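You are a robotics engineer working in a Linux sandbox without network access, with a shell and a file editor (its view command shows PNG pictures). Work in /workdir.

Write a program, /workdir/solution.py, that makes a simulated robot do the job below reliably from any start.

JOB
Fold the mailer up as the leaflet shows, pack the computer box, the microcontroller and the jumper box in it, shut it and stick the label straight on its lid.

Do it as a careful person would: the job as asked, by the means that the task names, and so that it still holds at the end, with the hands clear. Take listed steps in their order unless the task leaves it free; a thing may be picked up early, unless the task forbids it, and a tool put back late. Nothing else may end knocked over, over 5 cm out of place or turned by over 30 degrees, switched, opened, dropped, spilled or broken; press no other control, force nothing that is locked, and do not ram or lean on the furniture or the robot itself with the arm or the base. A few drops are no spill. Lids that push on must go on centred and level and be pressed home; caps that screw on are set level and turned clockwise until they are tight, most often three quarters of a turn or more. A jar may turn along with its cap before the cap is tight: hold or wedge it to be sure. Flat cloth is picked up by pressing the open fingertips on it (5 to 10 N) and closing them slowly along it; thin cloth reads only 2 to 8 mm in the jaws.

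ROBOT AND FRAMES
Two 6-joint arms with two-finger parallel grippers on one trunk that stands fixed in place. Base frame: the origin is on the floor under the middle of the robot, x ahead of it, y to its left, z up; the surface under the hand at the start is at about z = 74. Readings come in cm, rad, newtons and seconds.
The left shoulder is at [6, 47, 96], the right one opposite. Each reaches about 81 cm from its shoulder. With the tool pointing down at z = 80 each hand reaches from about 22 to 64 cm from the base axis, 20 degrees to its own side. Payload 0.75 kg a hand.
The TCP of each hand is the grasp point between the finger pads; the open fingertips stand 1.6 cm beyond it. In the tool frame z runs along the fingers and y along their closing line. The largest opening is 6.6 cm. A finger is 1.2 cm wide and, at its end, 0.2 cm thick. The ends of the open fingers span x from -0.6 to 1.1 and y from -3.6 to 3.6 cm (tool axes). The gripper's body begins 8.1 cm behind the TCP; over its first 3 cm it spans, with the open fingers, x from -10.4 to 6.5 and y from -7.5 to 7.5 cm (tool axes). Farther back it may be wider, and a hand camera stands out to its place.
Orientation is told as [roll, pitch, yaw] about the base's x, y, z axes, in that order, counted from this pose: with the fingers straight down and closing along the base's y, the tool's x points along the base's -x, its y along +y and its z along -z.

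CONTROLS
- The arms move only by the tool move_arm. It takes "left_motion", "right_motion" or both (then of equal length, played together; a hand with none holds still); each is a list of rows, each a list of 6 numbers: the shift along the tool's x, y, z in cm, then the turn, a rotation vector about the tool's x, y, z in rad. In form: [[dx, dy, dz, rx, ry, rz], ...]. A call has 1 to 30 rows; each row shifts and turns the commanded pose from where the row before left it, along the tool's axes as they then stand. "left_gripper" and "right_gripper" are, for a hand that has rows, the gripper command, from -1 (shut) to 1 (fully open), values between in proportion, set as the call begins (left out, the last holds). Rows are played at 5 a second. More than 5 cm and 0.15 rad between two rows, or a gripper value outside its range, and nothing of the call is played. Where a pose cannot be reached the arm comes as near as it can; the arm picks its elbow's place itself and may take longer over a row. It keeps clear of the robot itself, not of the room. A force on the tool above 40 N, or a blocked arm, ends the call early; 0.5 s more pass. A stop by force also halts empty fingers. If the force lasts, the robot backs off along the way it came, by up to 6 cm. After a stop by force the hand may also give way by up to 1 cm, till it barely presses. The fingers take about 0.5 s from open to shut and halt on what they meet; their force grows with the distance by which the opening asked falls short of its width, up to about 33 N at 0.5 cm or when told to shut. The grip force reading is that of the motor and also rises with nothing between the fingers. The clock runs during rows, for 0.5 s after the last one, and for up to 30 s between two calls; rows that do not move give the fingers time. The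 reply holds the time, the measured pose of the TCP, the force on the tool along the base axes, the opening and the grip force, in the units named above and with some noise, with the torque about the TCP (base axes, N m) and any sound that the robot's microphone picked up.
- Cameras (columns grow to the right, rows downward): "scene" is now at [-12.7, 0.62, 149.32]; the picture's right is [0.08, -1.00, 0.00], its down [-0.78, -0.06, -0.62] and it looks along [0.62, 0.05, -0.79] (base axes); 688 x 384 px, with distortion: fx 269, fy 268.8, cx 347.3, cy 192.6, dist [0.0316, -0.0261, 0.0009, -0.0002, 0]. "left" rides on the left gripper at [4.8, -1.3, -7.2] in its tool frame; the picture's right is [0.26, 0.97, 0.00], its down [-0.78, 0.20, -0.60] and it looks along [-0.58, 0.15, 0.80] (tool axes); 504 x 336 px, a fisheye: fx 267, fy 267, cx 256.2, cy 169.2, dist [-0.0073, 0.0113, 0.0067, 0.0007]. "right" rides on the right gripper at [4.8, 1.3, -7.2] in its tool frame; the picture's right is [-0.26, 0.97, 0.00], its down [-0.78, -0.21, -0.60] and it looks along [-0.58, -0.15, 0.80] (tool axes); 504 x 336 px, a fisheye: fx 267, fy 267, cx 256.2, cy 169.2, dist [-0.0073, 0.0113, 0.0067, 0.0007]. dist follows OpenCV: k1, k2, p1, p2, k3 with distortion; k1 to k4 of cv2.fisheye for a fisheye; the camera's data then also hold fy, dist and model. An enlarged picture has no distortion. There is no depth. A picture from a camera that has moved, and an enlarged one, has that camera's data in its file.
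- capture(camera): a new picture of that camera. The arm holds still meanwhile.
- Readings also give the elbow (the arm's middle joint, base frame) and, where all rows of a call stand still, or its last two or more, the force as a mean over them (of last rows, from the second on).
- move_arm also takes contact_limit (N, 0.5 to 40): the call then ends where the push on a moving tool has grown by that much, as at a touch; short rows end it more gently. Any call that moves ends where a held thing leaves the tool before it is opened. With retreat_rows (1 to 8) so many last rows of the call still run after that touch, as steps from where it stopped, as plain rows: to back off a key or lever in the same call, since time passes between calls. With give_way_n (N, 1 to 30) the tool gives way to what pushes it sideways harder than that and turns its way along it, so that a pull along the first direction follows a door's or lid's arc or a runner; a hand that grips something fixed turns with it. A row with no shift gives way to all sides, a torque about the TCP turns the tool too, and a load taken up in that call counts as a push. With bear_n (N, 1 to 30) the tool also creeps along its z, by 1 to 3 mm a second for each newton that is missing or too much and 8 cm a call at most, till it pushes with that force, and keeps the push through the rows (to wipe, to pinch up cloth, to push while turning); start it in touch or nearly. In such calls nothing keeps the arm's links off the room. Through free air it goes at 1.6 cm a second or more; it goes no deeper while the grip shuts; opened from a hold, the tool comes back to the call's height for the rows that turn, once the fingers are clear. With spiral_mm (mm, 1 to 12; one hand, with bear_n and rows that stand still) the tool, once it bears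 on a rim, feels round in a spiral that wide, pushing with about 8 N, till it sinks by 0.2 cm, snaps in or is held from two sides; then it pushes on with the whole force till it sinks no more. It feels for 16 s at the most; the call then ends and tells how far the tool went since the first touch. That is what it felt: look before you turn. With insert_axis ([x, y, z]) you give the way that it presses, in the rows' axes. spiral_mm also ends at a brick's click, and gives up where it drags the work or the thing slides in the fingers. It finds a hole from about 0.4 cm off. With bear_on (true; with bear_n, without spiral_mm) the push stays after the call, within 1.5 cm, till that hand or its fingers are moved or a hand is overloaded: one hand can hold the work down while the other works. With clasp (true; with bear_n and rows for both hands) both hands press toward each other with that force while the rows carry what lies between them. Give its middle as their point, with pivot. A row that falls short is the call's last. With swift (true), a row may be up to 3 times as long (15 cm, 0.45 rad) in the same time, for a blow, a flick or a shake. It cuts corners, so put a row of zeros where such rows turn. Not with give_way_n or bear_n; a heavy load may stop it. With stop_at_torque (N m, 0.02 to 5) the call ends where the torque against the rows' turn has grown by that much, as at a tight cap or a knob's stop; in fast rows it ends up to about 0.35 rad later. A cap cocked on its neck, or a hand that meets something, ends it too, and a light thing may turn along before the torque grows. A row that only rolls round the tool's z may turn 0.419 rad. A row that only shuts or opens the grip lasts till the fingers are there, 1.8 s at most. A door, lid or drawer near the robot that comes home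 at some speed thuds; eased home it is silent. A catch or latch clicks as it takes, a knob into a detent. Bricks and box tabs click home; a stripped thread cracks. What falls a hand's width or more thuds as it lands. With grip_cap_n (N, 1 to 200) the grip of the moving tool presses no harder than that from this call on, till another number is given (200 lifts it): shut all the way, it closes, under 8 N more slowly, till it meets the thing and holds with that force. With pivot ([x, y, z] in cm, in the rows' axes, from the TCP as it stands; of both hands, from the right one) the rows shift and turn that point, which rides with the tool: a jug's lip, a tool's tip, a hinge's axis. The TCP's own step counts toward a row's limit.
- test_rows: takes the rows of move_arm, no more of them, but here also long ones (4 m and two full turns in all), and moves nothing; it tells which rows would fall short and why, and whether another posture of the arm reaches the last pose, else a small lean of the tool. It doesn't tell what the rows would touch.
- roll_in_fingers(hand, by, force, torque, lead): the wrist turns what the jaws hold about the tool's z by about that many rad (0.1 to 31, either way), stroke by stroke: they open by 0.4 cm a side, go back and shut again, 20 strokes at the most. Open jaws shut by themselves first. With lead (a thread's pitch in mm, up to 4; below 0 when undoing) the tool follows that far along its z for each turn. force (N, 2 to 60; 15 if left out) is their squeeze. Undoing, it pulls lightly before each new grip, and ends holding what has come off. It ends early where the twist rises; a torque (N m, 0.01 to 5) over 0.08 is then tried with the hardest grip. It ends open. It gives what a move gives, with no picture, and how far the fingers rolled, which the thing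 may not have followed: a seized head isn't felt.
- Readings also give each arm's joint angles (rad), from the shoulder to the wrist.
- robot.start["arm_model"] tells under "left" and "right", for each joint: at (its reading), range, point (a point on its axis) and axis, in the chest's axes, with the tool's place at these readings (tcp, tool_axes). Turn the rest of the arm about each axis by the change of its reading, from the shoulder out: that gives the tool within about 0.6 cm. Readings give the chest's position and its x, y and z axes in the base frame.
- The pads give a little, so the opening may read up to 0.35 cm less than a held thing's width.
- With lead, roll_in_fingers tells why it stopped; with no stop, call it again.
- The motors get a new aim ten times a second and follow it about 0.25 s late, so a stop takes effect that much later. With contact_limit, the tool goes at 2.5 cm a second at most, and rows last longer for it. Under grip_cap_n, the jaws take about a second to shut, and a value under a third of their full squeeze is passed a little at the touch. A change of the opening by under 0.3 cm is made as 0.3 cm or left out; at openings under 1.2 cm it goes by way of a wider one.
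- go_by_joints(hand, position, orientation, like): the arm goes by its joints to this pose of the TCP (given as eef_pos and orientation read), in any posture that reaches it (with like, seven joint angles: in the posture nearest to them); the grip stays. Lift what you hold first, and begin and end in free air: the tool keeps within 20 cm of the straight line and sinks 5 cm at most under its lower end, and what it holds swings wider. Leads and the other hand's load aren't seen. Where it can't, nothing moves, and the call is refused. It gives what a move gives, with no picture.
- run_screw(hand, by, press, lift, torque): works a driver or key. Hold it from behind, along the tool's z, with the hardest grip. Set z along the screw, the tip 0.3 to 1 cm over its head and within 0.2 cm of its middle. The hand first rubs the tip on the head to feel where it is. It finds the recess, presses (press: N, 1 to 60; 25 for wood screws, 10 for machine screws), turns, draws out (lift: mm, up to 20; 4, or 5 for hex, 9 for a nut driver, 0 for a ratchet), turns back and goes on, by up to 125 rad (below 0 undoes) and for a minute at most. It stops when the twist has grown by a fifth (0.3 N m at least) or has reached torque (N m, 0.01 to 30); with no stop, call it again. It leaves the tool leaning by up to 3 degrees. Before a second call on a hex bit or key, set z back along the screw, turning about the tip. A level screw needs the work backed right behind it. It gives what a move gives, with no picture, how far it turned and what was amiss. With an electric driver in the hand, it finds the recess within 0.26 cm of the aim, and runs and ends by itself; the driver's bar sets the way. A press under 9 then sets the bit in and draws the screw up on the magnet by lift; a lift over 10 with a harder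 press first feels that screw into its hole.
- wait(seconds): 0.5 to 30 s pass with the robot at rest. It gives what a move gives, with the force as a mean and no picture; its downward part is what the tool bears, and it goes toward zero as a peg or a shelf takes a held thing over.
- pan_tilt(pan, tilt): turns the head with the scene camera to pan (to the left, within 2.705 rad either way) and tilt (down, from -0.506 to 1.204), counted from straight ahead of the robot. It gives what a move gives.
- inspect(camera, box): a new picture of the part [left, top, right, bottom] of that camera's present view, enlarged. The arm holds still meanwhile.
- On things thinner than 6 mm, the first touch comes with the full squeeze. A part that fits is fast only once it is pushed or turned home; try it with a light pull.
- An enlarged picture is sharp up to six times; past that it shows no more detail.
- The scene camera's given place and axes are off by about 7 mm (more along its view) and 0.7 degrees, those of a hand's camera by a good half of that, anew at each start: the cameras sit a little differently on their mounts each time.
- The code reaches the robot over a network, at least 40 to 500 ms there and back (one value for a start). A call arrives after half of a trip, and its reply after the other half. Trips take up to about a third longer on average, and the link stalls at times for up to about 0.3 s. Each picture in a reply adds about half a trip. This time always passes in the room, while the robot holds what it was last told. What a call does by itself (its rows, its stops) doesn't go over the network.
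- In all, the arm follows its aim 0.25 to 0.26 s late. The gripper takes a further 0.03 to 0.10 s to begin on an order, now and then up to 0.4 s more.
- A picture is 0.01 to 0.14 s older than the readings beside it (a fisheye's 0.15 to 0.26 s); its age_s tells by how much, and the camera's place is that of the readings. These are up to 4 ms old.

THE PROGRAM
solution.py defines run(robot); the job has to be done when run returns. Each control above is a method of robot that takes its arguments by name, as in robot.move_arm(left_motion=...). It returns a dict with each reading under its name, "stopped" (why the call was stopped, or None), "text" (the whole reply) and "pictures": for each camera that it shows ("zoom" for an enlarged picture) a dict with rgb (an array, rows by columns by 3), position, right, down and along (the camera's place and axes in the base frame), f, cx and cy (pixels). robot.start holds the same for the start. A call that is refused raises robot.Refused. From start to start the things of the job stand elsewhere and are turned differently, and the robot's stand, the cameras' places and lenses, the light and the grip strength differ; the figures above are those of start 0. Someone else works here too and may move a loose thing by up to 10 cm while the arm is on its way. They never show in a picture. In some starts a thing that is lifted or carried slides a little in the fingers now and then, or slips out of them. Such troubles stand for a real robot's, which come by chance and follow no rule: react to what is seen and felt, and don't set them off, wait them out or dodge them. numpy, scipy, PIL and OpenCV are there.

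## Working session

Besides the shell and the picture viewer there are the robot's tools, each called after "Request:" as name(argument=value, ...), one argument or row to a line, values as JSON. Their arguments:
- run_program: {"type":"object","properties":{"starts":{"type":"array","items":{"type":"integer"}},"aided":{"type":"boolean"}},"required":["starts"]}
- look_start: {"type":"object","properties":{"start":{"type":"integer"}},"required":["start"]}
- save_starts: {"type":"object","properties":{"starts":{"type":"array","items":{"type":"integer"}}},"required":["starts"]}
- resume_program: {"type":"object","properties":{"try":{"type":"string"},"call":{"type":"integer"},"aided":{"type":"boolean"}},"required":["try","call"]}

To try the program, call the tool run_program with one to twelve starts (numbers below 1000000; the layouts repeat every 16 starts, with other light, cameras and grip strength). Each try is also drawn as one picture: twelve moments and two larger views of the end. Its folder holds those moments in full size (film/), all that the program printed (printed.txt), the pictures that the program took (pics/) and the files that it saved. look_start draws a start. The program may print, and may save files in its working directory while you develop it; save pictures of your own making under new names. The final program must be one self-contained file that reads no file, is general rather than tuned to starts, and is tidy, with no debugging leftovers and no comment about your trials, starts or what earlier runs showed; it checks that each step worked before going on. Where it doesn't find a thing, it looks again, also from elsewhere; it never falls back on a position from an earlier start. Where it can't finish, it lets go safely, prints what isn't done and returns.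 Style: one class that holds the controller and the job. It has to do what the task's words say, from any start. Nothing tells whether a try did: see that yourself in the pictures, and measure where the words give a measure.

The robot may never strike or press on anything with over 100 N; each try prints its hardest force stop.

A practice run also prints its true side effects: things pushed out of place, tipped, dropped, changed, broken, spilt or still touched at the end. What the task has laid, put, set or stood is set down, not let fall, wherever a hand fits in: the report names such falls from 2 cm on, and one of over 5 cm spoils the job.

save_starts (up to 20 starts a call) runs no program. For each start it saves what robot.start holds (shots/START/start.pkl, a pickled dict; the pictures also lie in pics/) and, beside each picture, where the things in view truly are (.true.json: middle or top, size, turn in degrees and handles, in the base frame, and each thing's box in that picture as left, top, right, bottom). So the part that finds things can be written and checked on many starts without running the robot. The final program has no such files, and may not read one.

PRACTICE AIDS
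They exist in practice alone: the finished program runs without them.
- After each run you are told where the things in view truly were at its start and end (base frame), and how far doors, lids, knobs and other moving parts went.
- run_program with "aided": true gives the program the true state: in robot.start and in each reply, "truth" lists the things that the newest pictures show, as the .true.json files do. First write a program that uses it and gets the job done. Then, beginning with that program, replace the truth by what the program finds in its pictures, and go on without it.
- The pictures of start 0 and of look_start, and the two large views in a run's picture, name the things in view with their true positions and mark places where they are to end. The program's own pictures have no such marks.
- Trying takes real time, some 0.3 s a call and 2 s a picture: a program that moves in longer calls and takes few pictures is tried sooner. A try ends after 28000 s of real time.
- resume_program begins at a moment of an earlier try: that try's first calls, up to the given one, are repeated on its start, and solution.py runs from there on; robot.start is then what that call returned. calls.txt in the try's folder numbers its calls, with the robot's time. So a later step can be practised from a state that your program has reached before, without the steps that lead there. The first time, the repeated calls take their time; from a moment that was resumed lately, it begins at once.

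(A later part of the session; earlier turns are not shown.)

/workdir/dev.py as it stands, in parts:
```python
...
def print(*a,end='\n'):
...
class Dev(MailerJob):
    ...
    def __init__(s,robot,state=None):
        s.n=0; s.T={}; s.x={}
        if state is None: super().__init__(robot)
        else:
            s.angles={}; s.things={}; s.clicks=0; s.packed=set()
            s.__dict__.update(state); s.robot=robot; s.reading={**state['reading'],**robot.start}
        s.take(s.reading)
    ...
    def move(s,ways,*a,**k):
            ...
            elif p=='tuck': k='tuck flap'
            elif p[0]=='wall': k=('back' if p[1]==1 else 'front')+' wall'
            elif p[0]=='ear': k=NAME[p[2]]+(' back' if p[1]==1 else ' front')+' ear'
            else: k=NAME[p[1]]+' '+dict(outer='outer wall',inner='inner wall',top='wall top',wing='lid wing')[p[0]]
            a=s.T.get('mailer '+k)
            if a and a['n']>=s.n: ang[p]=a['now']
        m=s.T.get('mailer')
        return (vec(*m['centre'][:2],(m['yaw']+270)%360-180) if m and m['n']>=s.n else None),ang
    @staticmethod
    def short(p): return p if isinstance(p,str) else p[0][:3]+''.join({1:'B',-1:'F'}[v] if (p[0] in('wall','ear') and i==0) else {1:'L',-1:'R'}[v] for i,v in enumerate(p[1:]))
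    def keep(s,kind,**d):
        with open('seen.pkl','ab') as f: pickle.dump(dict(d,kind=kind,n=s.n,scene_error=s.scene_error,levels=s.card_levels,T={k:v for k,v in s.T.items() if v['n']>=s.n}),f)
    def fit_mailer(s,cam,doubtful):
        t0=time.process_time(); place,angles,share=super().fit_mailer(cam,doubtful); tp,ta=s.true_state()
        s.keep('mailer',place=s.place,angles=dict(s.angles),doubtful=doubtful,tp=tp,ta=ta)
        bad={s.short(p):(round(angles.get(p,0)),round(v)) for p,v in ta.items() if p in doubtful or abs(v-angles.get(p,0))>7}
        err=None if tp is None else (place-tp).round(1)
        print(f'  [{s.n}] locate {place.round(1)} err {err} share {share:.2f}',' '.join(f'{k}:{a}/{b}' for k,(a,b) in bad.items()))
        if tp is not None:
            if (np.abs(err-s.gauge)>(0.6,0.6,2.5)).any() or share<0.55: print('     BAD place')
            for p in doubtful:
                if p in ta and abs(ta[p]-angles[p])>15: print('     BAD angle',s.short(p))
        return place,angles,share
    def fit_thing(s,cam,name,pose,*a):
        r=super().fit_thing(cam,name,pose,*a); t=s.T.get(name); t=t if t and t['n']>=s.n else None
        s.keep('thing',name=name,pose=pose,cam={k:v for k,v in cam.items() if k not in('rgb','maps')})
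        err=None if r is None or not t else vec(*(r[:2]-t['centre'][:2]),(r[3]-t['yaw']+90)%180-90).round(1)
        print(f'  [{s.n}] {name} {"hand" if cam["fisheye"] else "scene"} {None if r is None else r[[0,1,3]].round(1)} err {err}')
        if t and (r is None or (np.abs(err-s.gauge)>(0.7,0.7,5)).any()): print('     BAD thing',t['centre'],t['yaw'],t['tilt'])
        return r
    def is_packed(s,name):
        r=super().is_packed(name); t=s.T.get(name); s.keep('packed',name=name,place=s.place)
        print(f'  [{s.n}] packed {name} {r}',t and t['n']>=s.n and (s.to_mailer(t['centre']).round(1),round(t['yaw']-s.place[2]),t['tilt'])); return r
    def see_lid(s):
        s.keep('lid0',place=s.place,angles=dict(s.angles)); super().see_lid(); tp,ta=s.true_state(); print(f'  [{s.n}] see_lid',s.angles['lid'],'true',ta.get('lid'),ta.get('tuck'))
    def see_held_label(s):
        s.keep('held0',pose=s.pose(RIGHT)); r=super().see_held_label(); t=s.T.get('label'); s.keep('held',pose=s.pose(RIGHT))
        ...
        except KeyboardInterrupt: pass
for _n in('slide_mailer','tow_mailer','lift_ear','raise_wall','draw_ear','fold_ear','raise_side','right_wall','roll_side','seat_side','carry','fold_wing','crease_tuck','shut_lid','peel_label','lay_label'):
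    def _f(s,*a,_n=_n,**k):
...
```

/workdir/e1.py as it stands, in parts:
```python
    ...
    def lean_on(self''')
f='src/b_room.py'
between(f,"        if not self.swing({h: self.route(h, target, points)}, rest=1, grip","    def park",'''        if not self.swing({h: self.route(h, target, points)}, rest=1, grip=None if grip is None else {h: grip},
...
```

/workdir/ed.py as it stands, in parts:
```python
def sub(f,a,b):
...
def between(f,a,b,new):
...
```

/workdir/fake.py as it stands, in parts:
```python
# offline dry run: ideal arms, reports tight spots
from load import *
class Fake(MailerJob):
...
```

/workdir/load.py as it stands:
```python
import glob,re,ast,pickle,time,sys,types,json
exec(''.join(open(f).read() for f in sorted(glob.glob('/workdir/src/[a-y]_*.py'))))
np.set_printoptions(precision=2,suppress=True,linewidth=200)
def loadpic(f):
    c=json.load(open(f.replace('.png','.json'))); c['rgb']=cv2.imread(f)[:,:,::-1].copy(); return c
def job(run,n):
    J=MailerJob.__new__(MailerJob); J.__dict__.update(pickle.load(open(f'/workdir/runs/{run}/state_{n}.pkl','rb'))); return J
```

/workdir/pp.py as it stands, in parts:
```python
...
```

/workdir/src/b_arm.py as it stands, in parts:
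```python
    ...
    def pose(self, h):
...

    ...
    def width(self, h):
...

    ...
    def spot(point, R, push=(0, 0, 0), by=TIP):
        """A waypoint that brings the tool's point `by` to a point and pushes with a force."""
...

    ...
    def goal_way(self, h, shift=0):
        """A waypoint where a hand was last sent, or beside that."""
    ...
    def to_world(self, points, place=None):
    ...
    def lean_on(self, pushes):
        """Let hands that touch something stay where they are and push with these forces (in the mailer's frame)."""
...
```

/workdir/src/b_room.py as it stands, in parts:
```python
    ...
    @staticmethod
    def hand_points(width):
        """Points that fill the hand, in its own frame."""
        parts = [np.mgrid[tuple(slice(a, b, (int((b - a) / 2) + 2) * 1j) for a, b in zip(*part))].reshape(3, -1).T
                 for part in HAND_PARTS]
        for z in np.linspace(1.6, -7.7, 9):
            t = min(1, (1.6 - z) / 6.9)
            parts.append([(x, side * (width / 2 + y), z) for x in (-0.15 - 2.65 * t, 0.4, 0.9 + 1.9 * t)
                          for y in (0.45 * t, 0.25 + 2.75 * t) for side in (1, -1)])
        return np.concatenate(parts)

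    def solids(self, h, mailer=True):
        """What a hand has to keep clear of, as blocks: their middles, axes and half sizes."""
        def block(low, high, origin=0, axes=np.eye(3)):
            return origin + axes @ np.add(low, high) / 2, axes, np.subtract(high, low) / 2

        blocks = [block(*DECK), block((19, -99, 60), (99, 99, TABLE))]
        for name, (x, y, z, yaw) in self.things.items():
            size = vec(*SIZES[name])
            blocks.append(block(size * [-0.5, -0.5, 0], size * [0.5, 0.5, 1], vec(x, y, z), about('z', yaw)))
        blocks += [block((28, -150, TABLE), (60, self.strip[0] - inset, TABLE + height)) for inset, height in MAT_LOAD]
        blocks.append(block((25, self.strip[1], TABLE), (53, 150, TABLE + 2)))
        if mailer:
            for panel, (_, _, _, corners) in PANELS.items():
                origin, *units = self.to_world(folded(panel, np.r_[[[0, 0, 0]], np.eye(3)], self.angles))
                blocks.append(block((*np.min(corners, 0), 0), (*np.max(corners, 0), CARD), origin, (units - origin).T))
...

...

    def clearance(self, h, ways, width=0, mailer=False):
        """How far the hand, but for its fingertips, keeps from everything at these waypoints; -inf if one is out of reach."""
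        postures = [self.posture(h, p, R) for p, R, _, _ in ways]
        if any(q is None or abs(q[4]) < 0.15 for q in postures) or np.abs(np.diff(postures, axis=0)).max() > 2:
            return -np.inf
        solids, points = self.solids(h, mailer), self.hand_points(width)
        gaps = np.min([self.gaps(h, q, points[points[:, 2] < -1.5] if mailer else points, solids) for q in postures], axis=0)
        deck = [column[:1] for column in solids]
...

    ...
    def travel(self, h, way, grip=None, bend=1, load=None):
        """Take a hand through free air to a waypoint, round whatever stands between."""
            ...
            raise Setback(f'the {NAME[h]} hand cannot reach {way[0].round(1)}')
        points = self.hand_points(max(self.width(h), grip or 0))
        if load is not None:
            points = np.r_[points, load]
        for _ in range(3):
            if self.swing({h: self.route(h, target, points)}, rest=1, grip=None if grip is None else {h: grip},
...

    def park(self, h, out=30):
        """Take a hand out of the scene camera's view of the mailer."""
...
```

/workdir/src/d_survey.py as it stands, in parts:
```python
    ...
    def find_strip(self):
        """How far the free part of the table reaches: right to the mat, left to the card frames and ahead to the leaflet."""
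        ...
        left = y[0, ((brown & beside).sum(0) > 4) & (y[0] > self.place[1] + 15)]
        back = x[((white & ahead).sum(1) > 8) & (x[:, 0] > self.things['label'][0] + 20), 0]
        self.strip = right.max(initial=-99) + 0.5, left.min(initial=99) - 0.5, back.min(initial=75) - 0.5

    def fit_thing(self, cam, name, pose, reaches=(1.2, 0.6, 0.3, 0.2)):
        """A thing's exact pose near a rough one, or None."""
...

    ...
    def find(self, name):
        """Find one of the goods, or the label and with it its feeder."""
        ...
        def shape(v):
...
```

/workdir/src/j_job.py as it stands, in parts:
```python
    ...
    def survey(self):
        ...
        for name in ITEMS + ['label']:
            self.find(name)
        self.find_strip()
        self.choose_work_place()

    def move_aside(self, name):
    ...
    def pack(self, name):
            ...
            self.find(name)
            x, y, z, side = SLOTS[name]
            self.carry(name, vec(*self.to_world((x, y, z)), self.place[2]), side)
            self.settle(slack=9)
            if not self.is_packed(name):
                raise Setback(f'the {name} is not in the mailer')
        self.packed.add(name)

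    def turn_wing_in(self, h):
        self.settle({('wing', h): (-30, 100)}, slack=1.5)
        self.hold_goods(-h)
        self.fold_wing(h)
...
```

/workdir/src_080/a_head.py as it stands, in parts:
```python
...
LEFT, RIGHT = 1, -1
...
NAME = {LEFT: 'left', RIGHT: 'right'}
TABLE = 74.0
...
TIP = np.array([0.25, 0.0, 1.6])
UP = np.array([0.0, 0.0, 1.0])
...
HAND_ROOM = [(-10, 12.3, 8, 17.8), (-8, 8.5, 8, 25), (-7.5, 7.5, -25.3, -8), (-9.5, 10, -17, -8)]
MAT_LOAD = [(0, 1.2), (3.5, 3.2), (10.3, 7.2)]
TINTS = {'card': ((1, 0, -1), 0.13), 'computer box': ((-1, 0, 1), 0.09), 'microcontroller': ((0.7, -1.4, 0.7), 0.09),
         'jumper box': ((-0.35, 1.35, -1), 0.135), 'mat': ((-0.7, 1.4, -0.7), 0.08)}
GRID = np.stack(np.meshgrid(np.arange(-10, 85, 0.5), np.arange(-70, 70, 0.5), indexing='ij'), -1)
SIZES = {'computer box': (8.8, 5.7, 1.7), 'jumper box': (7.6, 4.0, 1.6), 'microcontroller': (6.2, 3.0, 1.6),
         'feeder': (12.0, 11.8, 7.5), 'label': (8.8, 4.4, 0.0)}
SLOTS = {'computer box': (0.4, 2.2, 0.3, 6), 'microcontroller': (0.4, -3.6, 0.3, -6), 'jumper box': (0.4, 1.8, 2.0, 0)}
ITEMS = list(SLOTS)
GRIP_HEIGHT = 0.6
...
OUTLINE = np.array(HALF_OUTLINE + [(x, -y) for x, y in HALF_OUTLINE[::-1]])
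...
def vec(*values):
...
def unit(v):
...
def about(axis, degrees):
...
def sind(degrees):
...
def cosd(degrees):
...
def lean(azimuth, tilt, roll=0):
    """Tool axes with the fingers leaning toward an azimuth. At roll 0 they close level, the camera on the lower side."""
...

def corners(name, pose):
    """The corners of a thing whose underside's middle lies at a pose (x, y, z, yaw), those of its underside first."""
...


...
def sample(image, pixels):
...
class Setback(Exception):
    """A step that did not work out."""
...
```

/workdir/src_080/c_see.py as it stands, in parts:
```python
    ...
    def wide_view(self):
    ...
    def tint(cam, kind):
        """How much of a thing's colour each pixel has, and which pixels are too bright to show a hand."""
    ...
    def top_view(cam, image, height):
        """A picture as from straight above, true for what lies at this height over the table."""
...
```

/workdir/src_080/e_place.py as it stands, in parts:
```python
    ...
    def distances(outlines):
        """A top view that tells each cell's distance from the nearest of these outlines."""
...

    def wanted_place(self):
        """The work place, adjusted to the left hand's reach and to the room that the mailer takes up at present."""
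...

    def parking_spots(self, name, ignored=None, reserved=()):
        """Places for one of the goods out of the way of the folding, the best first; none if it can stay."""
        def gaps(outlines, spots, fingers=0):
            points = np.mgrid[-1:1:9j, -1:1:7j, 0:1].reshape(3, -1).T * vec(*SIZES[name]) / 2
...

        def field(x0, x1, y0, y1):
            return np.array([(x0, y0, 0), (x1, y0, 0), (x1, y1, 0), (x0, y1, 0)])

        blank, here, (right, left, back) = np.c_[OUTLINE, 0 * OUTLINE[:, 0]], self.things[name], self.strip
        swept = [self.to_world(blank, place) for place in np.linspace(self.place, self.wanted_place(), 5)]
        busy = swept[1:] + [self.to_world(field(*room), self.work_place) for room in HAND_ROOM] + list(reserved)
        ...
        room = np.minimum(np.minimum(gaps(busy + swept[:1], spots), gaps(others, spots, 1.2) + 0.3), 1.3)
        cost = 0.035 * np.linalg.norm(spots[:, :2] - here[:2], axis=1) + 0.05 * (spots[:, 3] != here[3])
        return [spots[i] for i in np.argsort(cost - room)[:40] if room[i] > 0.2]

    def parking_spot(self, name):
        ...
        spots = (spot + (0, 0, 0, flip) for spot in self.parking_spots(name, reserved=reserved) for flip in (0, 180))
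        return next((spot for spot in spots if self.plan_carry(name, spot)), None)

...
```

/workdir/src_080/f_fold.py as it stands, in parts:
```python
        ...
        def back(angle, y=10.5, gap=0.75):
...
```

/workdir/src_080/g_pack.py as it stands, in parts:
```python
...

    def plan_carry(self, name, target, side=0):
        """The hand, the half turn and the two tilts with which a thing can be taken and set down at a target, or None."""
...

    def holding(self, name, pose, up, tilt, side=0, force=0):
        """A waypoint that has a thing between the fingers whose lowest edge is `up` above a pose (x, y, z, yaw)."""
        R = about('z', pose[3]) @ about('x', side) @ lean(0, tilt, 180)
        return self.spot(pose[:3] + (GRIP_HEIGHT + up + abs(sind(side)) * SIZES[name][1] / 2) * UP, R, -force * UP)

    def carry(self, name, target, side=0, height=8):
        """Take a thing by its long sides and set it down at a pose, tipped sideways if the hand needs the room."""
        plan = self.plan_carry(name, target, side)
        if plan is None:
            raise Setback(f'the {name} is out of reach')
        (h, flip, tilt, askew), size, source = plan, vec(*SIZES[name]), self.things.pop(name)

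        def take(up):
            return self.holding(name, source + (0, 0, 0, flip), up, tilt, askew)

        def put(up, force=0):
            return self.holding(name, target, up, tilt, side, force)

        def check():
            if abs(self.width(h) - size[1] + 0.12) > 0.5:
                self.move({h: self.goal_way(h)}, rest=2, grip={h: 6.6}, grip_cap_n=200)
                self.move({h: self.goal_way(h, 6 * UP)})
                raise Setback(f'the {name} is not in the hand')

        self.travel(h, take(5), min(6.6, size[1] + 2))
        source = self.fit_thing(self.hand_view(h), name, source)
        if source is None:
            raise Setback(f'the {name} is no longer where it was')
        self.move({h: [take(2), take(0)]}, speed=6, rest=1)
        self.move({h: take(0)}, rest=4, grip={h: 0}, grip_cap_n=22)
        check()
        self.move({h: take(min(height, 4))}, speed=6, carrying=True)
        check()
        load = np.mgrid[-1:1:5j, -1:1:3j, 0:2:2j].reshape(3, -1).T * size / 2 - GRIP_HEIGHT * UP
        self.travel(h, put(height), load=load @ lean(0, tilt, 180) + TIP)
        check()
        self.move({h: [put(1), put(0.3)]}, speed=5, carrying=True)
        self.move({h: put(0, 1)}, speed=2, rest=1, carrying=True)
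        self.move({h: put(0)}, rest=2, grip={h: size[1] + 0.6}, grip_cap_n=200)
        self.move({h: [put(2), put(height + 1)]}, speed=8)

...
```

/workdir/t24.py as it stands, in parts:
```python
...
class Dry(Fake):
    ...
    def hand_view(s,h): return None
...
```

View /workdir/tmp/b.png

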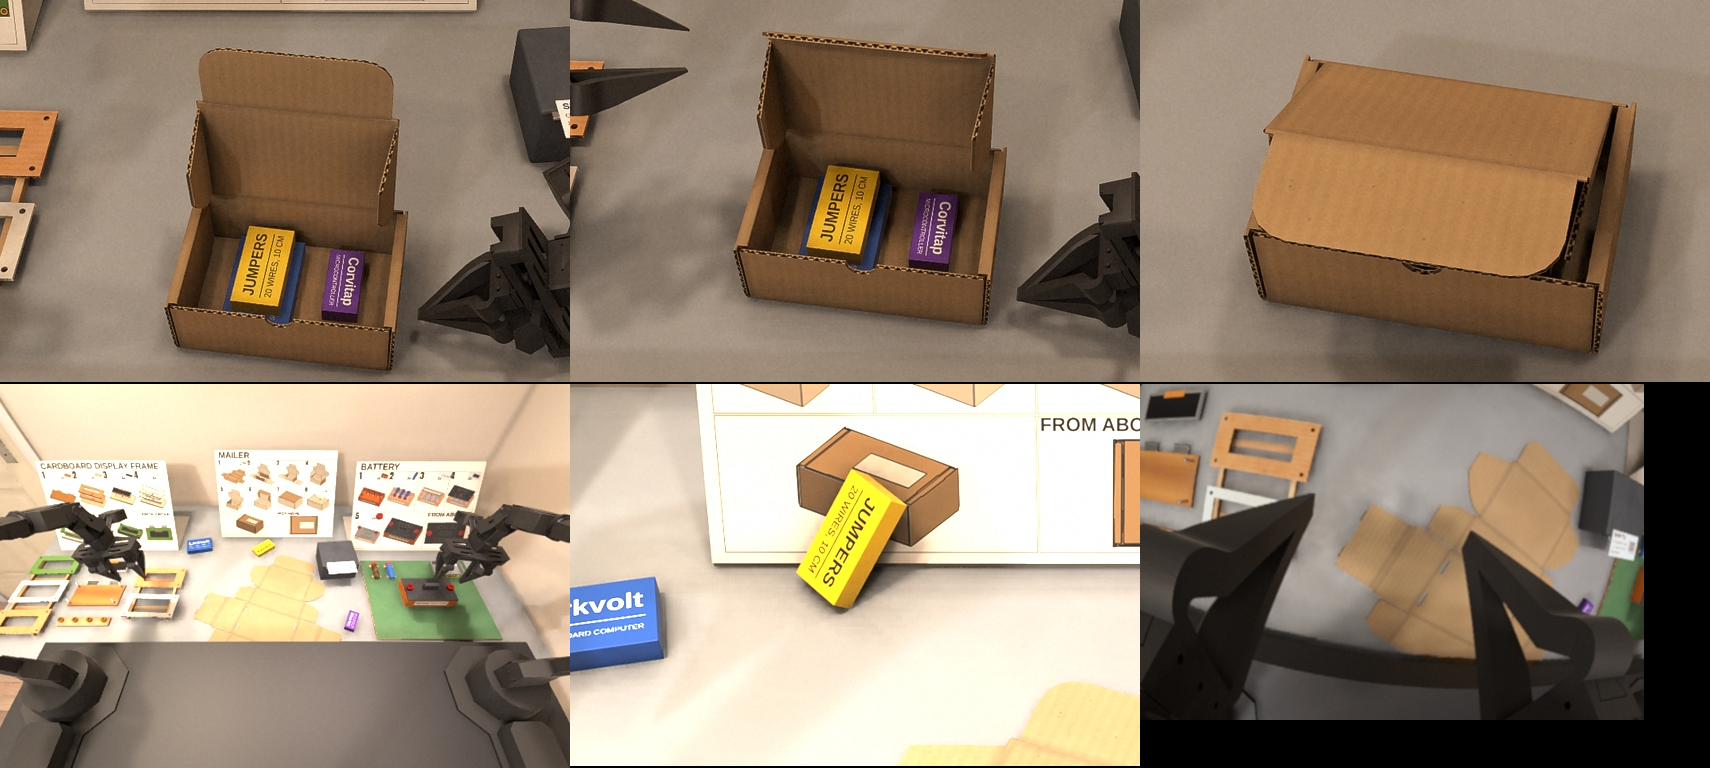

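```bash
cd /workdir && cp -r src src_081 && python3 - <<'E'
from ed import sub
# padded label, load-aware clearance
sub('src/b_room.py',"""            size = vec(*SIZES[name])
            blocks.append(block(size * [-0.5, -0.5, 0], size * [0.5, 0.5, 1], vec(x, y, z), about('z', yaw)))
""","""            size, pad = vec(*SIZES[name]), 0.7 * (name == 'label')
            blocks.append(block(size * [-0.5, -0.5, 0] - pad, size * [0.5, 0.5, 1] + pad, vec(x, y, z), about('z', yaw)))
""")
sub('src/b_room.py','''    def clearance(self, h, ways, width=0, mailer=False):
        """How far the hand, but for its fingertips, keeps from everything at these waypoints; -inf if one is out of reach."""
''','''    def clearance(self, h, ways, width=0, mailer=False, load=None):
        """How far the hand keeps from everything but the table at these waypoints; -inf if one is out of reach.

        Where the mailer and the other hand count too, the fingertips are left out."""
''')
sub('src/b_room.py','''        solids, points = self.solids(h, mailer), self.hand_points(width)
''','''        solids, points = self.solids(h, mailer), self.hand_points(width, load)
''')
sub('src/b_room.py','''    def hand_points(width):
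        """Points that fill the hand, in its own frame."""
''','''    def hand_points(width, load=None):
        """Points that fill the hand and what it carries, in its own frame."""
''')
sub('src/b_room.py','''        return np.concatenate(parts)
''','''        return np.concatenate(parts if load is None else parts + [load])
''')
sub('src/b_room.py','''        points = self.hand_points(max(self.width(h), grip or 0))
        if load is not None:
            points = np.r_[points, load]
''','''        points = self.hand_points(max(self.width(h), grip or 0), load)
''')
sub('src/d_survey.py',"""        back = x[((white & ahead).sum(1) > 8) & (x[:, 0] > self.things['label'][0] + 20), 0]
        self.strip = right.max(initial=-99) + 0.5, left.min(initial=99) - 0.5, back.min(initial=75) - 0.5
""","""        back = x[((white & ahead).sum(1) > 8) & (x[:, 0] > self.things['label'][0] + 20), 0]
        self.strip = right.max(initial=-99) + 0.5, left.min(initial=99) - 0.5, back.min(initial=self.things['label'][0] + 22) - 0.5
""")
E
grep -h "strip" runs/08[01]_start*/log.txt runs/079*/log.txt | sort | uniq -c | head -0; for f in runs/079_* runs/080_* runs/081_*; do echo -n "$(basename $f) "; grep -E "label scene|strip" $f/log.txt | head -2 | sed -E 's/ +/ /g' | tr '\n' ' ' | cut -c1-130; echo; done; python3 - <<'E'
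import json,glob
for i in range(16):
    f=glob.glob(f'/workdir/shots/{i}/pics/*scene*.true.json')
    if not f: continue
    t=json.load(open(f[0])); t=t['things'] if isinstance(t,dict) else t
    print(i,[(a['name'],a['centre'],a.get('size')) for a in t if 'leaf' in a['name'] or 'sheet'==a['name'] or 'instr' in a['name']][:2])
E
```

```text
079_start0  [33] label scene [ 41.6 -25.9 -89.1] err [ 0.5 0.3 -0.1]  strip [-35.5 24. 64. ] work [33.4 -1.3 -6. ] 

079_start1  [33] label scene [ 49. -33.3 -89. ] err [ 0.2 -0.4 0. ]  strip [-41.5 18.5 68.5] work [34.2 -6. -6. ] 

079_start11  [33] label scene [ 43.3 -18.4 -84.5] err [ 0. -0.1 -0.5]  strip [-26. 33.5 74.5] work [33.6 8.2 -6. ] 

079_start12  [33] label scene [ 43.7 -33.3 -87.5] err [ 0.2 0. -0.5]  strip [-41. 19. 65.5] work [33.7 -6. -6. ] 

079_start15  [33] label scene [ 46.5 -22.1 -80.3] err [0.3 0.3 0.7]  strip [-30.5 29. 69. ] work [34.1 3.7 -6. ] 

079_start2  [33] label scene [ 42.3 -17.1 -81.5] err [0.1 0.5 0.5]  strip [-25.5 34.5 64. ] work [33.4 9.2 -6. ] 

079_start4  [33] label scene [ 42.7 -17.6 -83. ] err [-0. 0. 0.]  strip [-26. 33.5 64.5] work [33.5 8.2 -6. ] 

079_start5  [33] label scene [ 41.8 -18.6 -89.6] err [ 0.1 -0.2 -0.6]  strip [-26. 33.5 64.5] work [33.4 8.2 -6. ] 

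079_start6  [33] label scene [ 49.4 -22.1 -84. ] err [ 1.3 0.1 -0. ]  strip [-31. 28.5 71. ] work [34.2 3.2 -6. ] 

079_start7  [33] label scene [ 39.6 -16.4 -94.9] err [-0.2 0.3 0.1]  strip [-25.5 34. 63. ] work [33.4 8.7 -6. ] 

079_start8  [33] label scene [ 41. -27.2 -84.6] err [-0.1 0.1 0.4]  strip [-36. 24. 63.] work [33.4 -1.3 -6. ] 

079_start9  [33] label scene [ 47.5 -18.3 -85.7] err [ 0.1 -0.2 -0.7]  strip [-26. 33.5 69.5] work [34.2 8.2 -6. ] 

080_start16  [33] label scene [ 41.7 -25.9 -89. ] err [0.6 0.3 0. ]  strip [-35.5 24. 64. ] work [33.4 -1.3 -6. ] 

080_start18  [33] label scene [ 42.2 -17.2 -81.7] err [-0. 0.4 0.3]  strip [-25.5 34.5 63.5] work [33.4 9.2 -6. ] 

080_start19  [33] label scene [ 48. -23.5 -81.3] err [ 0.1 -0.2 -1.3]  strip [-31. 28.5 70.5] work [34.2 3.2 -6. ] 

080_start20  [33] label scene [ 42.7 -17.6 -82.9] err [ 0. -0. 0.1]  strip [-26. 33.5 65. ] work [33.5 8.2 -6. ] 

080_start22  [33] label scene [ 49.2 -22.2 -84.1] err [ 1.1 0. -0.1]  strip [-31. 28.5 71.5] work [34.2 3.2 -6. ] 

080_start23  [33] label scene [ 39.7 -16.6 -95. ] err [-0.1 0.1 0. ]  strip [-25.5 34. 63.5] work [33.4 8.7 -6. ] 

080_start24  [33] label scene [ 41. -27.2 -84.5] err [-0.1 0.1 0.5]  strip [-35.5 24. 63.5] work [33.4 -1.3 -6. ] 

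080_start26  [33] label scene [ 44. -17.3 -84.8] err [0.3 0.1 0.2]  strip [-26. 34. 67.] work [33.7 8.7 -6. ] 

080_start27  [33] label scene [ 43.3 -18.6 -84.7] err [-0. -0.3 -0.7]  strip [-26. 33.5 65.5] work [33.6 8.2 -6. ] 

080_start29  [33] label scene [ 48.8 -17. -90.2] err [ 0.2 -0.1 -0.2]  strip [-26. 33.5 70. ] work [34.2 8.2 -6. ] 

080_start30  [33] label scene [ 40.9 -11.3 -90.5] err [-0.3 -0.1 -0.5]  strip [-21. 38.5 64. ] work [33.4 12.5 -6. ] 

080_start31  [33] label scene [ 46.3 -22.2 -80.3] err [0.1 0.2 0.7]  strip [-30.5 29. 69. ] work [34.1 3.7 -6. ] 

081_start17  [33] label scene [ 48.6 -33.2 -89.4] err [-0.2 -0.3 -0.4]  strip [-41.5 18.5 68.5] work [34.2 -6. -6. ] 

081_start21  [33] label scene [ 41.8 -18.5 -89.4] err [ 0.1 -0.1 -0.4]  strip [-26. 33.5 64.5] work [33.4 8.2 -6. ] 

081_start25  [33] label scene [ 47.5 -18.5 -85.6] err [ 0.1 -0.4 -0.6]  strip [-26. 33.5 69.5] work [34.2 8.2 -6. ] 

081_start28  [33] label scene [ 43.8 -33.3 -87.4] err [ 0.3 -0. -0.4]  strip [-41. 19. 65.5] work [33.7 -6. -6. ] 

081_start32  [33] label scene [ 41.8 -25.8 -88.9] err [0.7 0.4 0.1]  strip [-35.5 24.5 64. ] work [33.4 -0.8 -6. ] 

081_start34  [33] label scene [ 42. -17.2 -81.6] err [-0.2 0.4 0.4]  strip [-25.5 34. 63.5] work [33.4 8.7 -6. ] 

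081_start36  [33] label scene [ 42.9 -17.5 -82.8] err [0.2 0.1 0.2]  strip [-26. 34. 64.] work [33.5 8.7 -6. ] 

081_start38  [33] label scene [ 49.1 -22.3 -84.3] err [ 1. -0.1 -0.3]  strip [-31. 28.5 71. ] work [34.2 3.2 -6. ] 

081_start39  [33] label scene [ 39.8 -16.4 -94.8] err [0. 0.3 0.2]  strip [-25.5 34. 63.5] work [33.4 8.7 -6. ] 

081_start42  [40] label scene [ 44.1 -17.2 -84.8] err [0.4 0.2 0.2]  strip [-26. 34. 74.5] work [33.7 8.7 -6. ] 

081_start45  [33] label scene [ 48.9 -16.9 -90.3] err [ 0.3 0. -0.3]  strip [-26. 34. 69.] work [34.2 8.7 -6. ] 

081_start47  [33] label scene [ 46.3 -22.1 -80.2] err [0.1 0.3 0.8]  strip [-30.5 29. 71. ] work [34.1 3.7 -6. ] 

0 []
1 []
2 []
3 []
4 []
5 []
6 []
7 []
8 []
9 []
10 []
11 []
12 []
13 []
14 []
15 []
```

```bash
cd /workdir && python3 - <<'E'
from ed import sub, between
import inspect, ed; print(inspect.getsource(ed))
E
grep -n "strip" src/*.py dev.py t24.py fake.py t8.py | cut -c1-170
```

```text
def sub(f,a,b):
    s=open(f).read(); assert s.count(a)==1,(f,a[:60],s.count(a)); open(f,'w').write(s.replace(a,b))
def between(f,a,b,new):
    s=open(f).read(); i=s.index(a); j=s.index(b,i) if b else len(s); open(f,'w').write(s[:i]+new+s[j:])

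src/a_head.py:180:        self.strip = -99, 99, 75
src/b_room.py:24:        blocks += [block((28, -150, TABLE), (60, self.strip[0] - inset, TABLE + height)) for inset, height in MAT_LOAD]
src/b_room.py:25:        blocks.append(block((25, self.strip[1], TABLE), (53, 150, TABLE + 2)))
src/d_survey.py:42:    def find_strip(self):
src/d_survey.py:57:        self.strip = right.max(initial=-99) + 0.5, left.min(initial=99) - 0.5, back.min(initial=self.things['label'][0] + 22) - 0.5
src/d_survey.py:69:        allowed = (x > 19) & (x < 74) & (y > self.strip[0] - 6) & (y < self.strip[1] + 12)
src/e_place.py:8:        self.work_place = vec(np.interp(x, [42, 47], [33.4, 34.2]), max(min(self.clear_of_feeder, self.strip[1] - 25.3), -6), -6)
src/e_place.py:22:            return vec(min(33.1, self.strip[2] - 29.8), max(y, -3.5), yaw)
src/e_place.py:38:        blank, here, (right, left, back) = np.c_[OUTLINE, 0 * OUTLINE[:, 0]], self.things[name], self.strip
src/j_job.py:34:        self.find_strip()
dev.py:118:        super().choose_work_place(); print('  strip',vec(*s.strip),'work',s.work_place.round(1))
t24.py:9:    def find_strip(s): pass
t24.py:34:    m=T['mailer']; c.place=vec(*m['centre'][:2],(m['yaw']+270)%360-180); L=c.things['label']; c.strip=(L[1]-8,L[1]+51,L[0]+22)
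fake.py:6:        s.__dict__.update(pickle.load(open(f'/workdir/runs/{run}/state_{n}.pkl','rb'))); s.w={1:0,-1:0}; s.strip=(-99,99,75); s.label_grip=vec(*LABEL_GRIP); s.n
```

```bash
cd /workdir && python3 - <<'E'
from ed import sub, between
between('src/d_survey.py','    def find_strip(self):','    def fit_thing(','''    def find_strip(self):
        """How far the free part of the table reaches: right to the mat and left to the card frames."""
        cam, (x, y) = self.wide_view(), GRID.transpose(2, 0, 1)
        known = np.zeros(x.shape, np.uint8)
        for outline in [self.to_world(np.c_[OUTLINE, 0 * OUTLINE[:, 0]])] + [corners(*thing)[:4] for thing in self.things.items()]:
            cv2.fillPoly(known, [np.int32(2 * (outline[:, :2] - GRID[0, 0]))[:, ::-1]], 1)
        beside = (self.top_view(cam, self.tint(cam, 'card')[1], 0) > 0.9) & (cv2.dilate(known, np.ones((7, 7))) == 0)
        beside &= (x > 28) & (x < 53)
        green = self.top_view(cam, self.tint(cam, 'mat')[0], 0.6) > TINTS['mat'][1]
        brown = self.top_view(cam, self.tint(cam, 'card')[0], 1.5) > 0.3 * self.card_levels[0] + 0.7 * self.card_levels[1]
        right = y[0, ((green & beside).sum(0) > 6) & (y[0] < self.place[1] - 15)]
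        left = y[0, ((brown & beside).sum(0) > 4) & (y[0] > self.place[1] + 15)]
        self.strip = right.max(initial=-69) + 0.5, left.min(initial=69) - 0.5

''')
sub('src/a_head.py','self.strip = -99, 99, 75','self.strip = -69, 69')
sub('src/e_place.py','return vec(min(33.1, self.strip[2] - 29.8), max(y, -3.5), yaw)','return vec(33.1, max(y, -3.5), yaw)')
between('src/e_place.py','    @staticmethod\n    def distances(','    def wanted_place(','''    @staticmethod
    def room_at(name, spots, outlines, fingers=0):
        """How far one of the goods, with fingers at its sides, keeps from the nearest outline at each of these spots."""
        free = np.ones(GRID.shape[:2], np.uint8)
        for outline in outlines:
            cv2.fillPoly(free, [np.int32(np.round(2 * (outline[:, :2] - GRID[0, 0])))[:, ::-1]], 0)
        points = np.mgrid[-1:1:9j, -1:1:7j, 0:1].reshape(3, -1).T * vec(*SIZES[name]) / 2
        points = np.r_[points, [(x, side * (SIZES[name][1] / 2 + fingers), 0) for x in (-1, 0, 1) for side in (1, -1)]]
        cells = np.array([2 * ((points @ about('z', spot[3]).T + spot[:3])[:, :2] - GRID[0, 0]) for spot in spots])
        return sample(cv2.distanceTransform(free, cv2.DIST_L2, 5) / 2, cells[..., ::-1]).min(1)

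    def footprints(self, *ignored):
        return [corners(name, pose)[:4] for name, pose in self.things.items() if name not in ignored]

    def borders(self):
        """Outlines of where no goods belong: on the mat or the frames, by the robot, and behind the feeder by the leaflets."""
        (right, left), front = self.strip, self.things['label'][0]
        return [field(0, 84, -69, right), field(0, front + 9, left, 69), field(0, 84, left + 3, 72), field(0, 22.5, -69, 69),
                field(front + 20.5, 84, -69, 69)]

''')
between('src/e_place.py','        def gaps(outlines, spots, fingers=0):','        cost = 0.035','''        blank, here = np.c_[OUTLINE, 0 * OUTLINE[:, 0]], self.things[name]
        swept = [self.to_world(blank, place) for place in np.linspace(self.place, self.wanted_place(), 5)]
        busy = swept[1:] + [self.to_world(field(*room), self.work_place) for room in HAND_ROOM] + list(reserved)
        if self.room_at(name, [here], busy)[0] > 0.3:
            return []
        spots = np.array([(here[0] + x / 2, here[1] + y / 2, TABLE, yaw) for x in range(-24, 29, 1) for y in range(-32, 33, 2)
                          for yaw in (here[3], self.work_place[2], self.work_place[2] - 90 * np.sign(here[1] - self.place[1]))])
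        room = np.minimum(self.room_at(name, spots, busy + swept[:1]), 1.3)
        room = np.minimum(room, self.room_at(name, spots, self.footprints(name, ignored) + self.borders(), 1.2) + 0.3)
''')
sub('src/e_place.py','if self.plan_carry(name, spot)), None)','if self.plan_carry(name, self.things[name], spot)), None)')
sub('src/a_head.py','''def corners(name, pose):''','''def field(x0, x1, y0, y1):
    return vec((x0, y0, 0), (x1, y0, 0), (x1, y1, 0), (x0, y1, 0))


def corners(name, pose):''')
between('src/g_pack.py','    def plan_carry(','    def is_packed(','''    def holding(self, name, pose, up, tilt, side=0, force=0):
        """A waypoint that has a thing between the fingers whose lowest edge is `up` above a pose (x, y, z, yaw)."""
        R = about('z', pose[3]) @ about('x', side) @ lean(0, tilt, 180)
        return self.spot(pose[:3] + (GRIP_HEIGHT + up + abs(sind(side)) * SIZES[name][1] / 2) * UP, R, -force * UP)

    @staticmethod
    def bulk(name, tilt):
        """Points on a held thing, in the hand's frame."""
        return (np.mgrid[-1:1:5j, -1:1:3j, 0:2:2j].reshape(3, -1).T * SIZES[name] / 2 - GRIP_HEIGHT * UP) @ lean(0, tilt, 180) + TIP

    def plan_carry(self, name, source, target, side=0):
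        """The hand, the half turn and the two tilts with which a thing can be taken and set down clear of all else, or None."""
        def room(h, pose, tilt, turn, play, allowance):
            ways, width = [self.holding(name, pose, up, tilt, turn) for up in (0, 3.5, 7)], min(6.6, SIZES[name][1] + play)
            score = self.clearance(h, ways[::2], width, True) + allowance
            return score if score < 0 else min(score, self.clearance(h, ways, width, load=self.bulk(name, tilt)) + 0.5)

        best, known = (0.2, None), self.things.pop(name)
        hands = (LEFT, RIGHT) if source[1] > self.place[1] else (RIGHT, LEFT)
        setting = {(h, tilt): room(h, target, tilt, side, 0.6, 1.5) for h in hands for tilt in (16, 22, 27)}
        for askew, (h, tilt), flip in itertools.product((0, 12, -12, 22, -22), setting, (0, 180)):
            if best[0] < min(setting[h, tilt], 1.2) - abs(askew) / 40:
                score = min(setting[h, tilt], 1.2, room(h, source + (0, 0, 0, flip), tilt, askew, 2, 0))
                best = max(best, (score - abs(askew) / 40, (h, flip, tilt, askew)), key=lambda option: option[0])
        self.things[name] = known
        return best[1]

    def carry(self, name, target, side=0, height=8):
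        """Take a thing by its long sides and set it down at a pose, tipped sideways if the hand needs the room."""
        plan = self.plan_carry(name, self.things[name], target, side)
        if plan is None:
            raise Setback(f'the {name} is out of reach')
        (h, flip, tilt, askew), width, expected = plan, SIZES[name][1], self.things.pop(name)

        def take(up):
            return self.holding(name, source + (0, 0, 0, flip), up, tilt, askew)

        def put(up, force=0):
            return self.holding(name, target, up, tilt, side, force)

        def check():
            if abs(self.width(h) - width + 0.12) > 0.5:
                self.move({h: self.goal_way(h)}, rest=2, grip={h: min(6.6, width + 2)}, grip_cap_n=200)
                self.move({h: self.goal_way(h, 3 * UP)})
                raise Setback(f'the {name} is not in the hand')

        source = expected
        self.travel(h, take(5), min(6.6, width + 2))
        source = self.fit_thing(self.hand_view(h), name, expected)
        if source is None or np.linalg.norm(source[:2] - expected[:2]) > 1.3:
            raise Setback(f'the {name} is no longer where it was')
        if not self.move({h: [take(2), take(0)]}, speed=6, rest=1) or self.pose(h)[0][2] > take(0.8)[0][2]:
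            raise Setback(f'the fingers did not get round the {name}')
        self.move({h: take(0)}, rest=4, grip={h: 0}, grip_cap_n=22)
        check()
        self.move({h: take(min(height, 4))}, speed=6, carrying=True)
        check()
        self.travel(h, put(height), load=self.bulk(name, tilt))
        check()
        self.move({h: [put(1), put(0.3)]}, speed=5, carrying=True)
        self.move({h: put(0, 1)}, speed=2, rest=1, carrying=True)
        self.move({h: put(0)}, rest=2, grip={h: width + 0.6}, grip_cap_n=200)
        self.move({h: [put(2), put(height + 1)]}, speed=8)

    def plan_drag(self, name, target, side):
        """The shift that brings a thing to where it can be taken, the hand that drags it there and its waypoints, or None."""
        source = self.things[name]
        solid = self.footprints(name, 'label') + [self.to_world(field(-6, 6, -9, 9))]
        for length, azimuth in itertools.product((4, 7, 10, 14), range(0, 360, 30)):
            shift = length * vec(cosd(azimuth), sind(azimuth), 0, 0)
            passing = self.room_at(name, np.linspace(source, source + shift, 8), solid)
            if passing.min() < min(passing[0], 0.6) or self.room_at(name, [source + shift], solid + self.borders(), 1)[0] < 0.4:
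                continue
            if all(self.plan_carry(name, source + shift * share, target, side) for share in (0.75, 1.1)):
                top, pull = source[:3] + (SIZES[name][2] + 0.2) * UP + 0.5 * unit(shift[:3]), 2 * unit(shift[:3])
                options = []
                for tilt, toward, roll, h in itertools.product((10, 40), (0, -45, 45, -90, 90), (180, 90, -90), NAME):
                    R = lean(toward, tilt, roll)
                    options.append((h, [self.spot(top - 6 * R[:, 2], R), self.spot(top - R[:, 2], R), self.spot(top, R, -6 * UP),
                                        self.spot(top + shift[:3], R, pull - 6 * UP), self.spot(top + shift[:3] + 4 * UP, R)]))
                known = self.things.pop(name)
                found = next((option for option in options
                              if min(self.clearance(*option, 0, True), self.clearance(*option) + 0.6) > 0.9), None)
                self.things[name] = known
                if found:
                    return found

    def drag_clear(self, name, target, side):
        """Draw a thing, by a fingertip on its top, to where the open hand has room to take it."""
        plan = self.plan_drag(name, target, side)
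        if plan is None:
            raise Setback(f'there is no room to take the {name}')
        h, ways = plan
        del self.things[name]
        self.travel(h, ways[0], 0)
        self.move({h: ways[1:3]}, speed=5, rest=2)
        self.move({h: ways[3]}, speed=4, rest=2)
        self.lean_on({h: 0 * UP})
        self.move({h: self.goal_way(h, 4 * UP)})

''')
sub('src/j_job.py','''            self.find(name)
            x, y, z, side = SLOTS[name]
            self.carry(name, vec(*self.to_world((x, y, z)), self.place[2]), side)
''','''            x, y, z, side = SLOTS[name]
            slot = vec(*self.to_world((x, y, z)), self.place[2])
            for _ in range(3):
                if self.plan_carry(name, self.find(name), slot, side):
                    break
                self.drag_clear(name, slot, side)
            else:
                self.find(name)
            self.carry(name, slot, side)
''')
sub('t24.py','c.strip=(L[1]-8,L[1]+51,L[0]+22)','c.strip=(L[1]-8,L[1]+51)')
sub('fake.py','s.strip=(-99,99,75)','s.strip=(-69,69)')
sub('dev.py',"'seat_side','carry',","'seat_side','carry','drag_clear',")
sub('dev.py',"            s.__dict__.update(state); s.robot=robot;","            s.__dict__.update(state); s.strip=tuple(s.strip[:2]); s.robot=robot;")
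E
cat > t49.py <<'E'
# random item poses at packing time: direct plan / drag / none
from fake import *
from multiprocessing import Pool
RUNS={17:0,21:0,25:0,28:0,32:0,34:0,36:0,38:0,39:0,42:0,45:0,47:0}
def state(s,name):
    for l in open(f'runs/081_start{s}/log.txt'):
        if l.startswith('== mark') and f"pack ('{name[:4]}" in l: return int(l.split()[2])
def one(a):
    s,seed=a; rng=np.random.default_rng(seed+100*s); run=f'081_start{s}'; out=[]
    n=state(s,'computer'); c=Fake(run,n); c.strip=job(run,n).strip[:2]; c.place=c.wanted_place()
    for h in NAME: c.park(h)
    c.things.setdefault('jumper box',vec(58,20,74,0))
    moved=ITEMS[seed%3] if seed else None
    for name in ITEMS:
        if name==moved:
            for _ in range(100):
                p=c.things[name]+vec(*rng.uniform(-10,10,2),0,rng.uniform(-15,15))
                if np.linalg.norm((p-c.things[name])[:2])<10 and p[0]>22 and p[0]<c.things['label'][0]+17 and c.room_at(name,[p],c.footprints(name,'label')+[c.to_world(field(-6,6,-9,9)),field(25,53,c.strip[1],69),field(0,84,-69,c.strip[0]-3)])[0]>0.3: c.things[name]=p; break
        if moved in(None,name):
            x,y,z,side=SLOTS[name]; slot=vec(*c.to_world((x,y,z)),c.place[2]); t=time.time()
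            plan=c.plan_carry(name,c.things[name],slot,side); txt=f'{s}/{seed} {name[:4]} {c.things[name][[0,1,3]].round(0)} '
            if plan is None:
                d=c.plan_drag(name,slot,side); txt+='NONE' if d is None else f'drag h{d[0]} {(d[1][3][0]-d[1][2][0])[:2].round(0)} z{d[1][0][1][:,2].round(1)}'
                txt+=f' M{c.place.round(0)} L{c.things["label"][:2].round(0)}'
            else: txt+=str(plan)
            if plan is None or not seed: out.append(txt+f' {time.time()-t:.1f}s')
            else: out.append('.')
        c.things.pop(name)
    return out
if __name__=='__main__':
    with Pool(2) as p: R=sum(p.map(one,[(s,k) for k in map(int,sys.argv[1:]) for s in RUNS]),[])
    print(*[r for r in R if r!='.'],sep='\n'); print(R.count('.'),'direct of',len(R))
E
OMP_NUM_THREADS=1 timeout 550 python3 t49.py 0
```

```text
17/0 comp [ 52.  12. -82.] (1, 0, 16, 0) 0.1s
17/0 micr [ 40. -36. -28.] (-1, 0, 16, 0) 0.1s
17/0 jump [61. 13.  7.] (1, 0, 22, 0) 0.1s
21/0 comp [50. 28. -6.] (1, 180, 16, 0) 0.1s
21/0 micr [ 32. -21.  -7.] (-1, 180, 16, -12) 0.1s
21/0 jump [59. 22. 85.] (1, 180, 16, 0) 0.1s
25/0 comp [ 54.  26. -31.] (1, 0, 16, 0) 0.1s
25/0 micr [ 41. -22. -10.] (-1, 0, 22, 0) 0.1s
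25/0 jump [66. 30. -8.] (1, 0, 16, 0) 0.1s
28/0 comp [54. 12. -6.] (1, 0, 16, -12) 0.1s
28/0 micr [ 33. -36.  -5.] (-1, 180, 16, -12) 0.2s
28/0 jump [61. 18. -5.] (1, 0, 16, 0) 0.1s
32/0 comp [ 51.  19. -67.] (1, 0, 16, 0) 0.1s
32/0 micr [ 29. -30. -17.] (-1, 180, 16, -12) 0.1s
32/0 jump [60. 21. 84.] (1, 180, 16, 0) 0.1s
34/0 comp [ 52.  26. -83.] (1, 0, 16, 0) 0.1s
34/0 micr [ 23. -21.  33.] (-1, 180, 16, 0) 0.1s
34/0 jump [59. 31. 84.] (1, 0, 16, 0) 0.1s
36/0 comp [52. 26. 84.] (1, 0, 16, 0) 0.1s
36/0 micr [ 36. -21. -25.] (-1, 0, 22, 0) 0.1s
36/0 jump [60. 28. 84.] (1, 0, 16, 0) 0.1s
38/0 comp [ 55.  23. -91.] (1, 0, 16, 0) 0.1s
38/0 micr [ 42. -21. -97.] drag h-1 [-2.  3.] z[ 0.1  0.1 -1. ] M[34.  3. -6.] L[ 49. -22.] 1.2s
38/0 jump [62. 24. 83.] (1, 180, 16, 0) 0.1s
39/0 comp [ 51.  29. -74.] (1, 180, 22, 0) 0.3s
39/0 micr [ 33. -22.   1.] (-1, 0, 16, 0) 0.2s
39/0 jump [59. 31. 84.] (1, 0, 16, 0) 0.1s
42/0 comp [ 60.  32. -77.] (1, 0, 16, 0) 0.1s
42/0 micr [ 29. -19. -22.] (-1, 180, 16, -12) 0.2s
42/0 jump [67. 17. 20.] (1, 0, 22, -12) 0.0s
45/0 comp [ 52.  26. -93.] (1, 0, 16, 0) 0.1s
45/0 micr [ 42. -14. -96.] (-1, 180, 16, -22) 0.2s
45/0 jump [ 61.  31. -68.] (1, 0, 16, 0) 0.0s
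47/0 comp [ 52.  22. -78.] (1, 0, 16, 0) 0.1s
47/0 micr [ 40. -26. -17.] (-1, 0, 16, 0) 0.1s
47/0 jump [62. 25. 35.] (1, 0, 16, 0) 0.1s
0 direct of 36
```

```bash
cd /workdir && python3 pp.py c3 081_start28 395 406 412 428 435 470 && sed -n 404,413p runs/081_start28/calls.txt; cat > t50.py <<'E'
import glob
exec(open('fake.py').read().replace('from load import *',open('load.py').read().replace('/workdir/src/','/workdir/src_081/')))
c=Fake('081_start28',390); c.strip=job('081_start28',390).strip; c.place=vec(34.4,-1,-6)
for h in NAME: c.park(h)
for p in ((53.9,12.6,74,-6),(53.8,8.5,74,-6.3),(52.2,6,74,-10)):
    c.things['computer box']=vec(*p); x,y,z,side=SLOTS['computer box']; print(c.plan_carry('computer box',vec(*c.to_world((x,y,z)),c.place[2]),side))
E
python3 t50.py
```

```text
404 780.3 s move_arm
405 781.2 s move_arm
406 781.3 s capture
407 783.2 s move_arm
408 789.6 s move_arm
409 791.2 s move_arm
410 792.4 s move_arm
411 792.4 s inspect
412 793.9 s move_arm
413 795.1 s move_arm
(1, 0, 16, -12)
(1, 0, 22, 0)
(1, 0, 16, 0)
```

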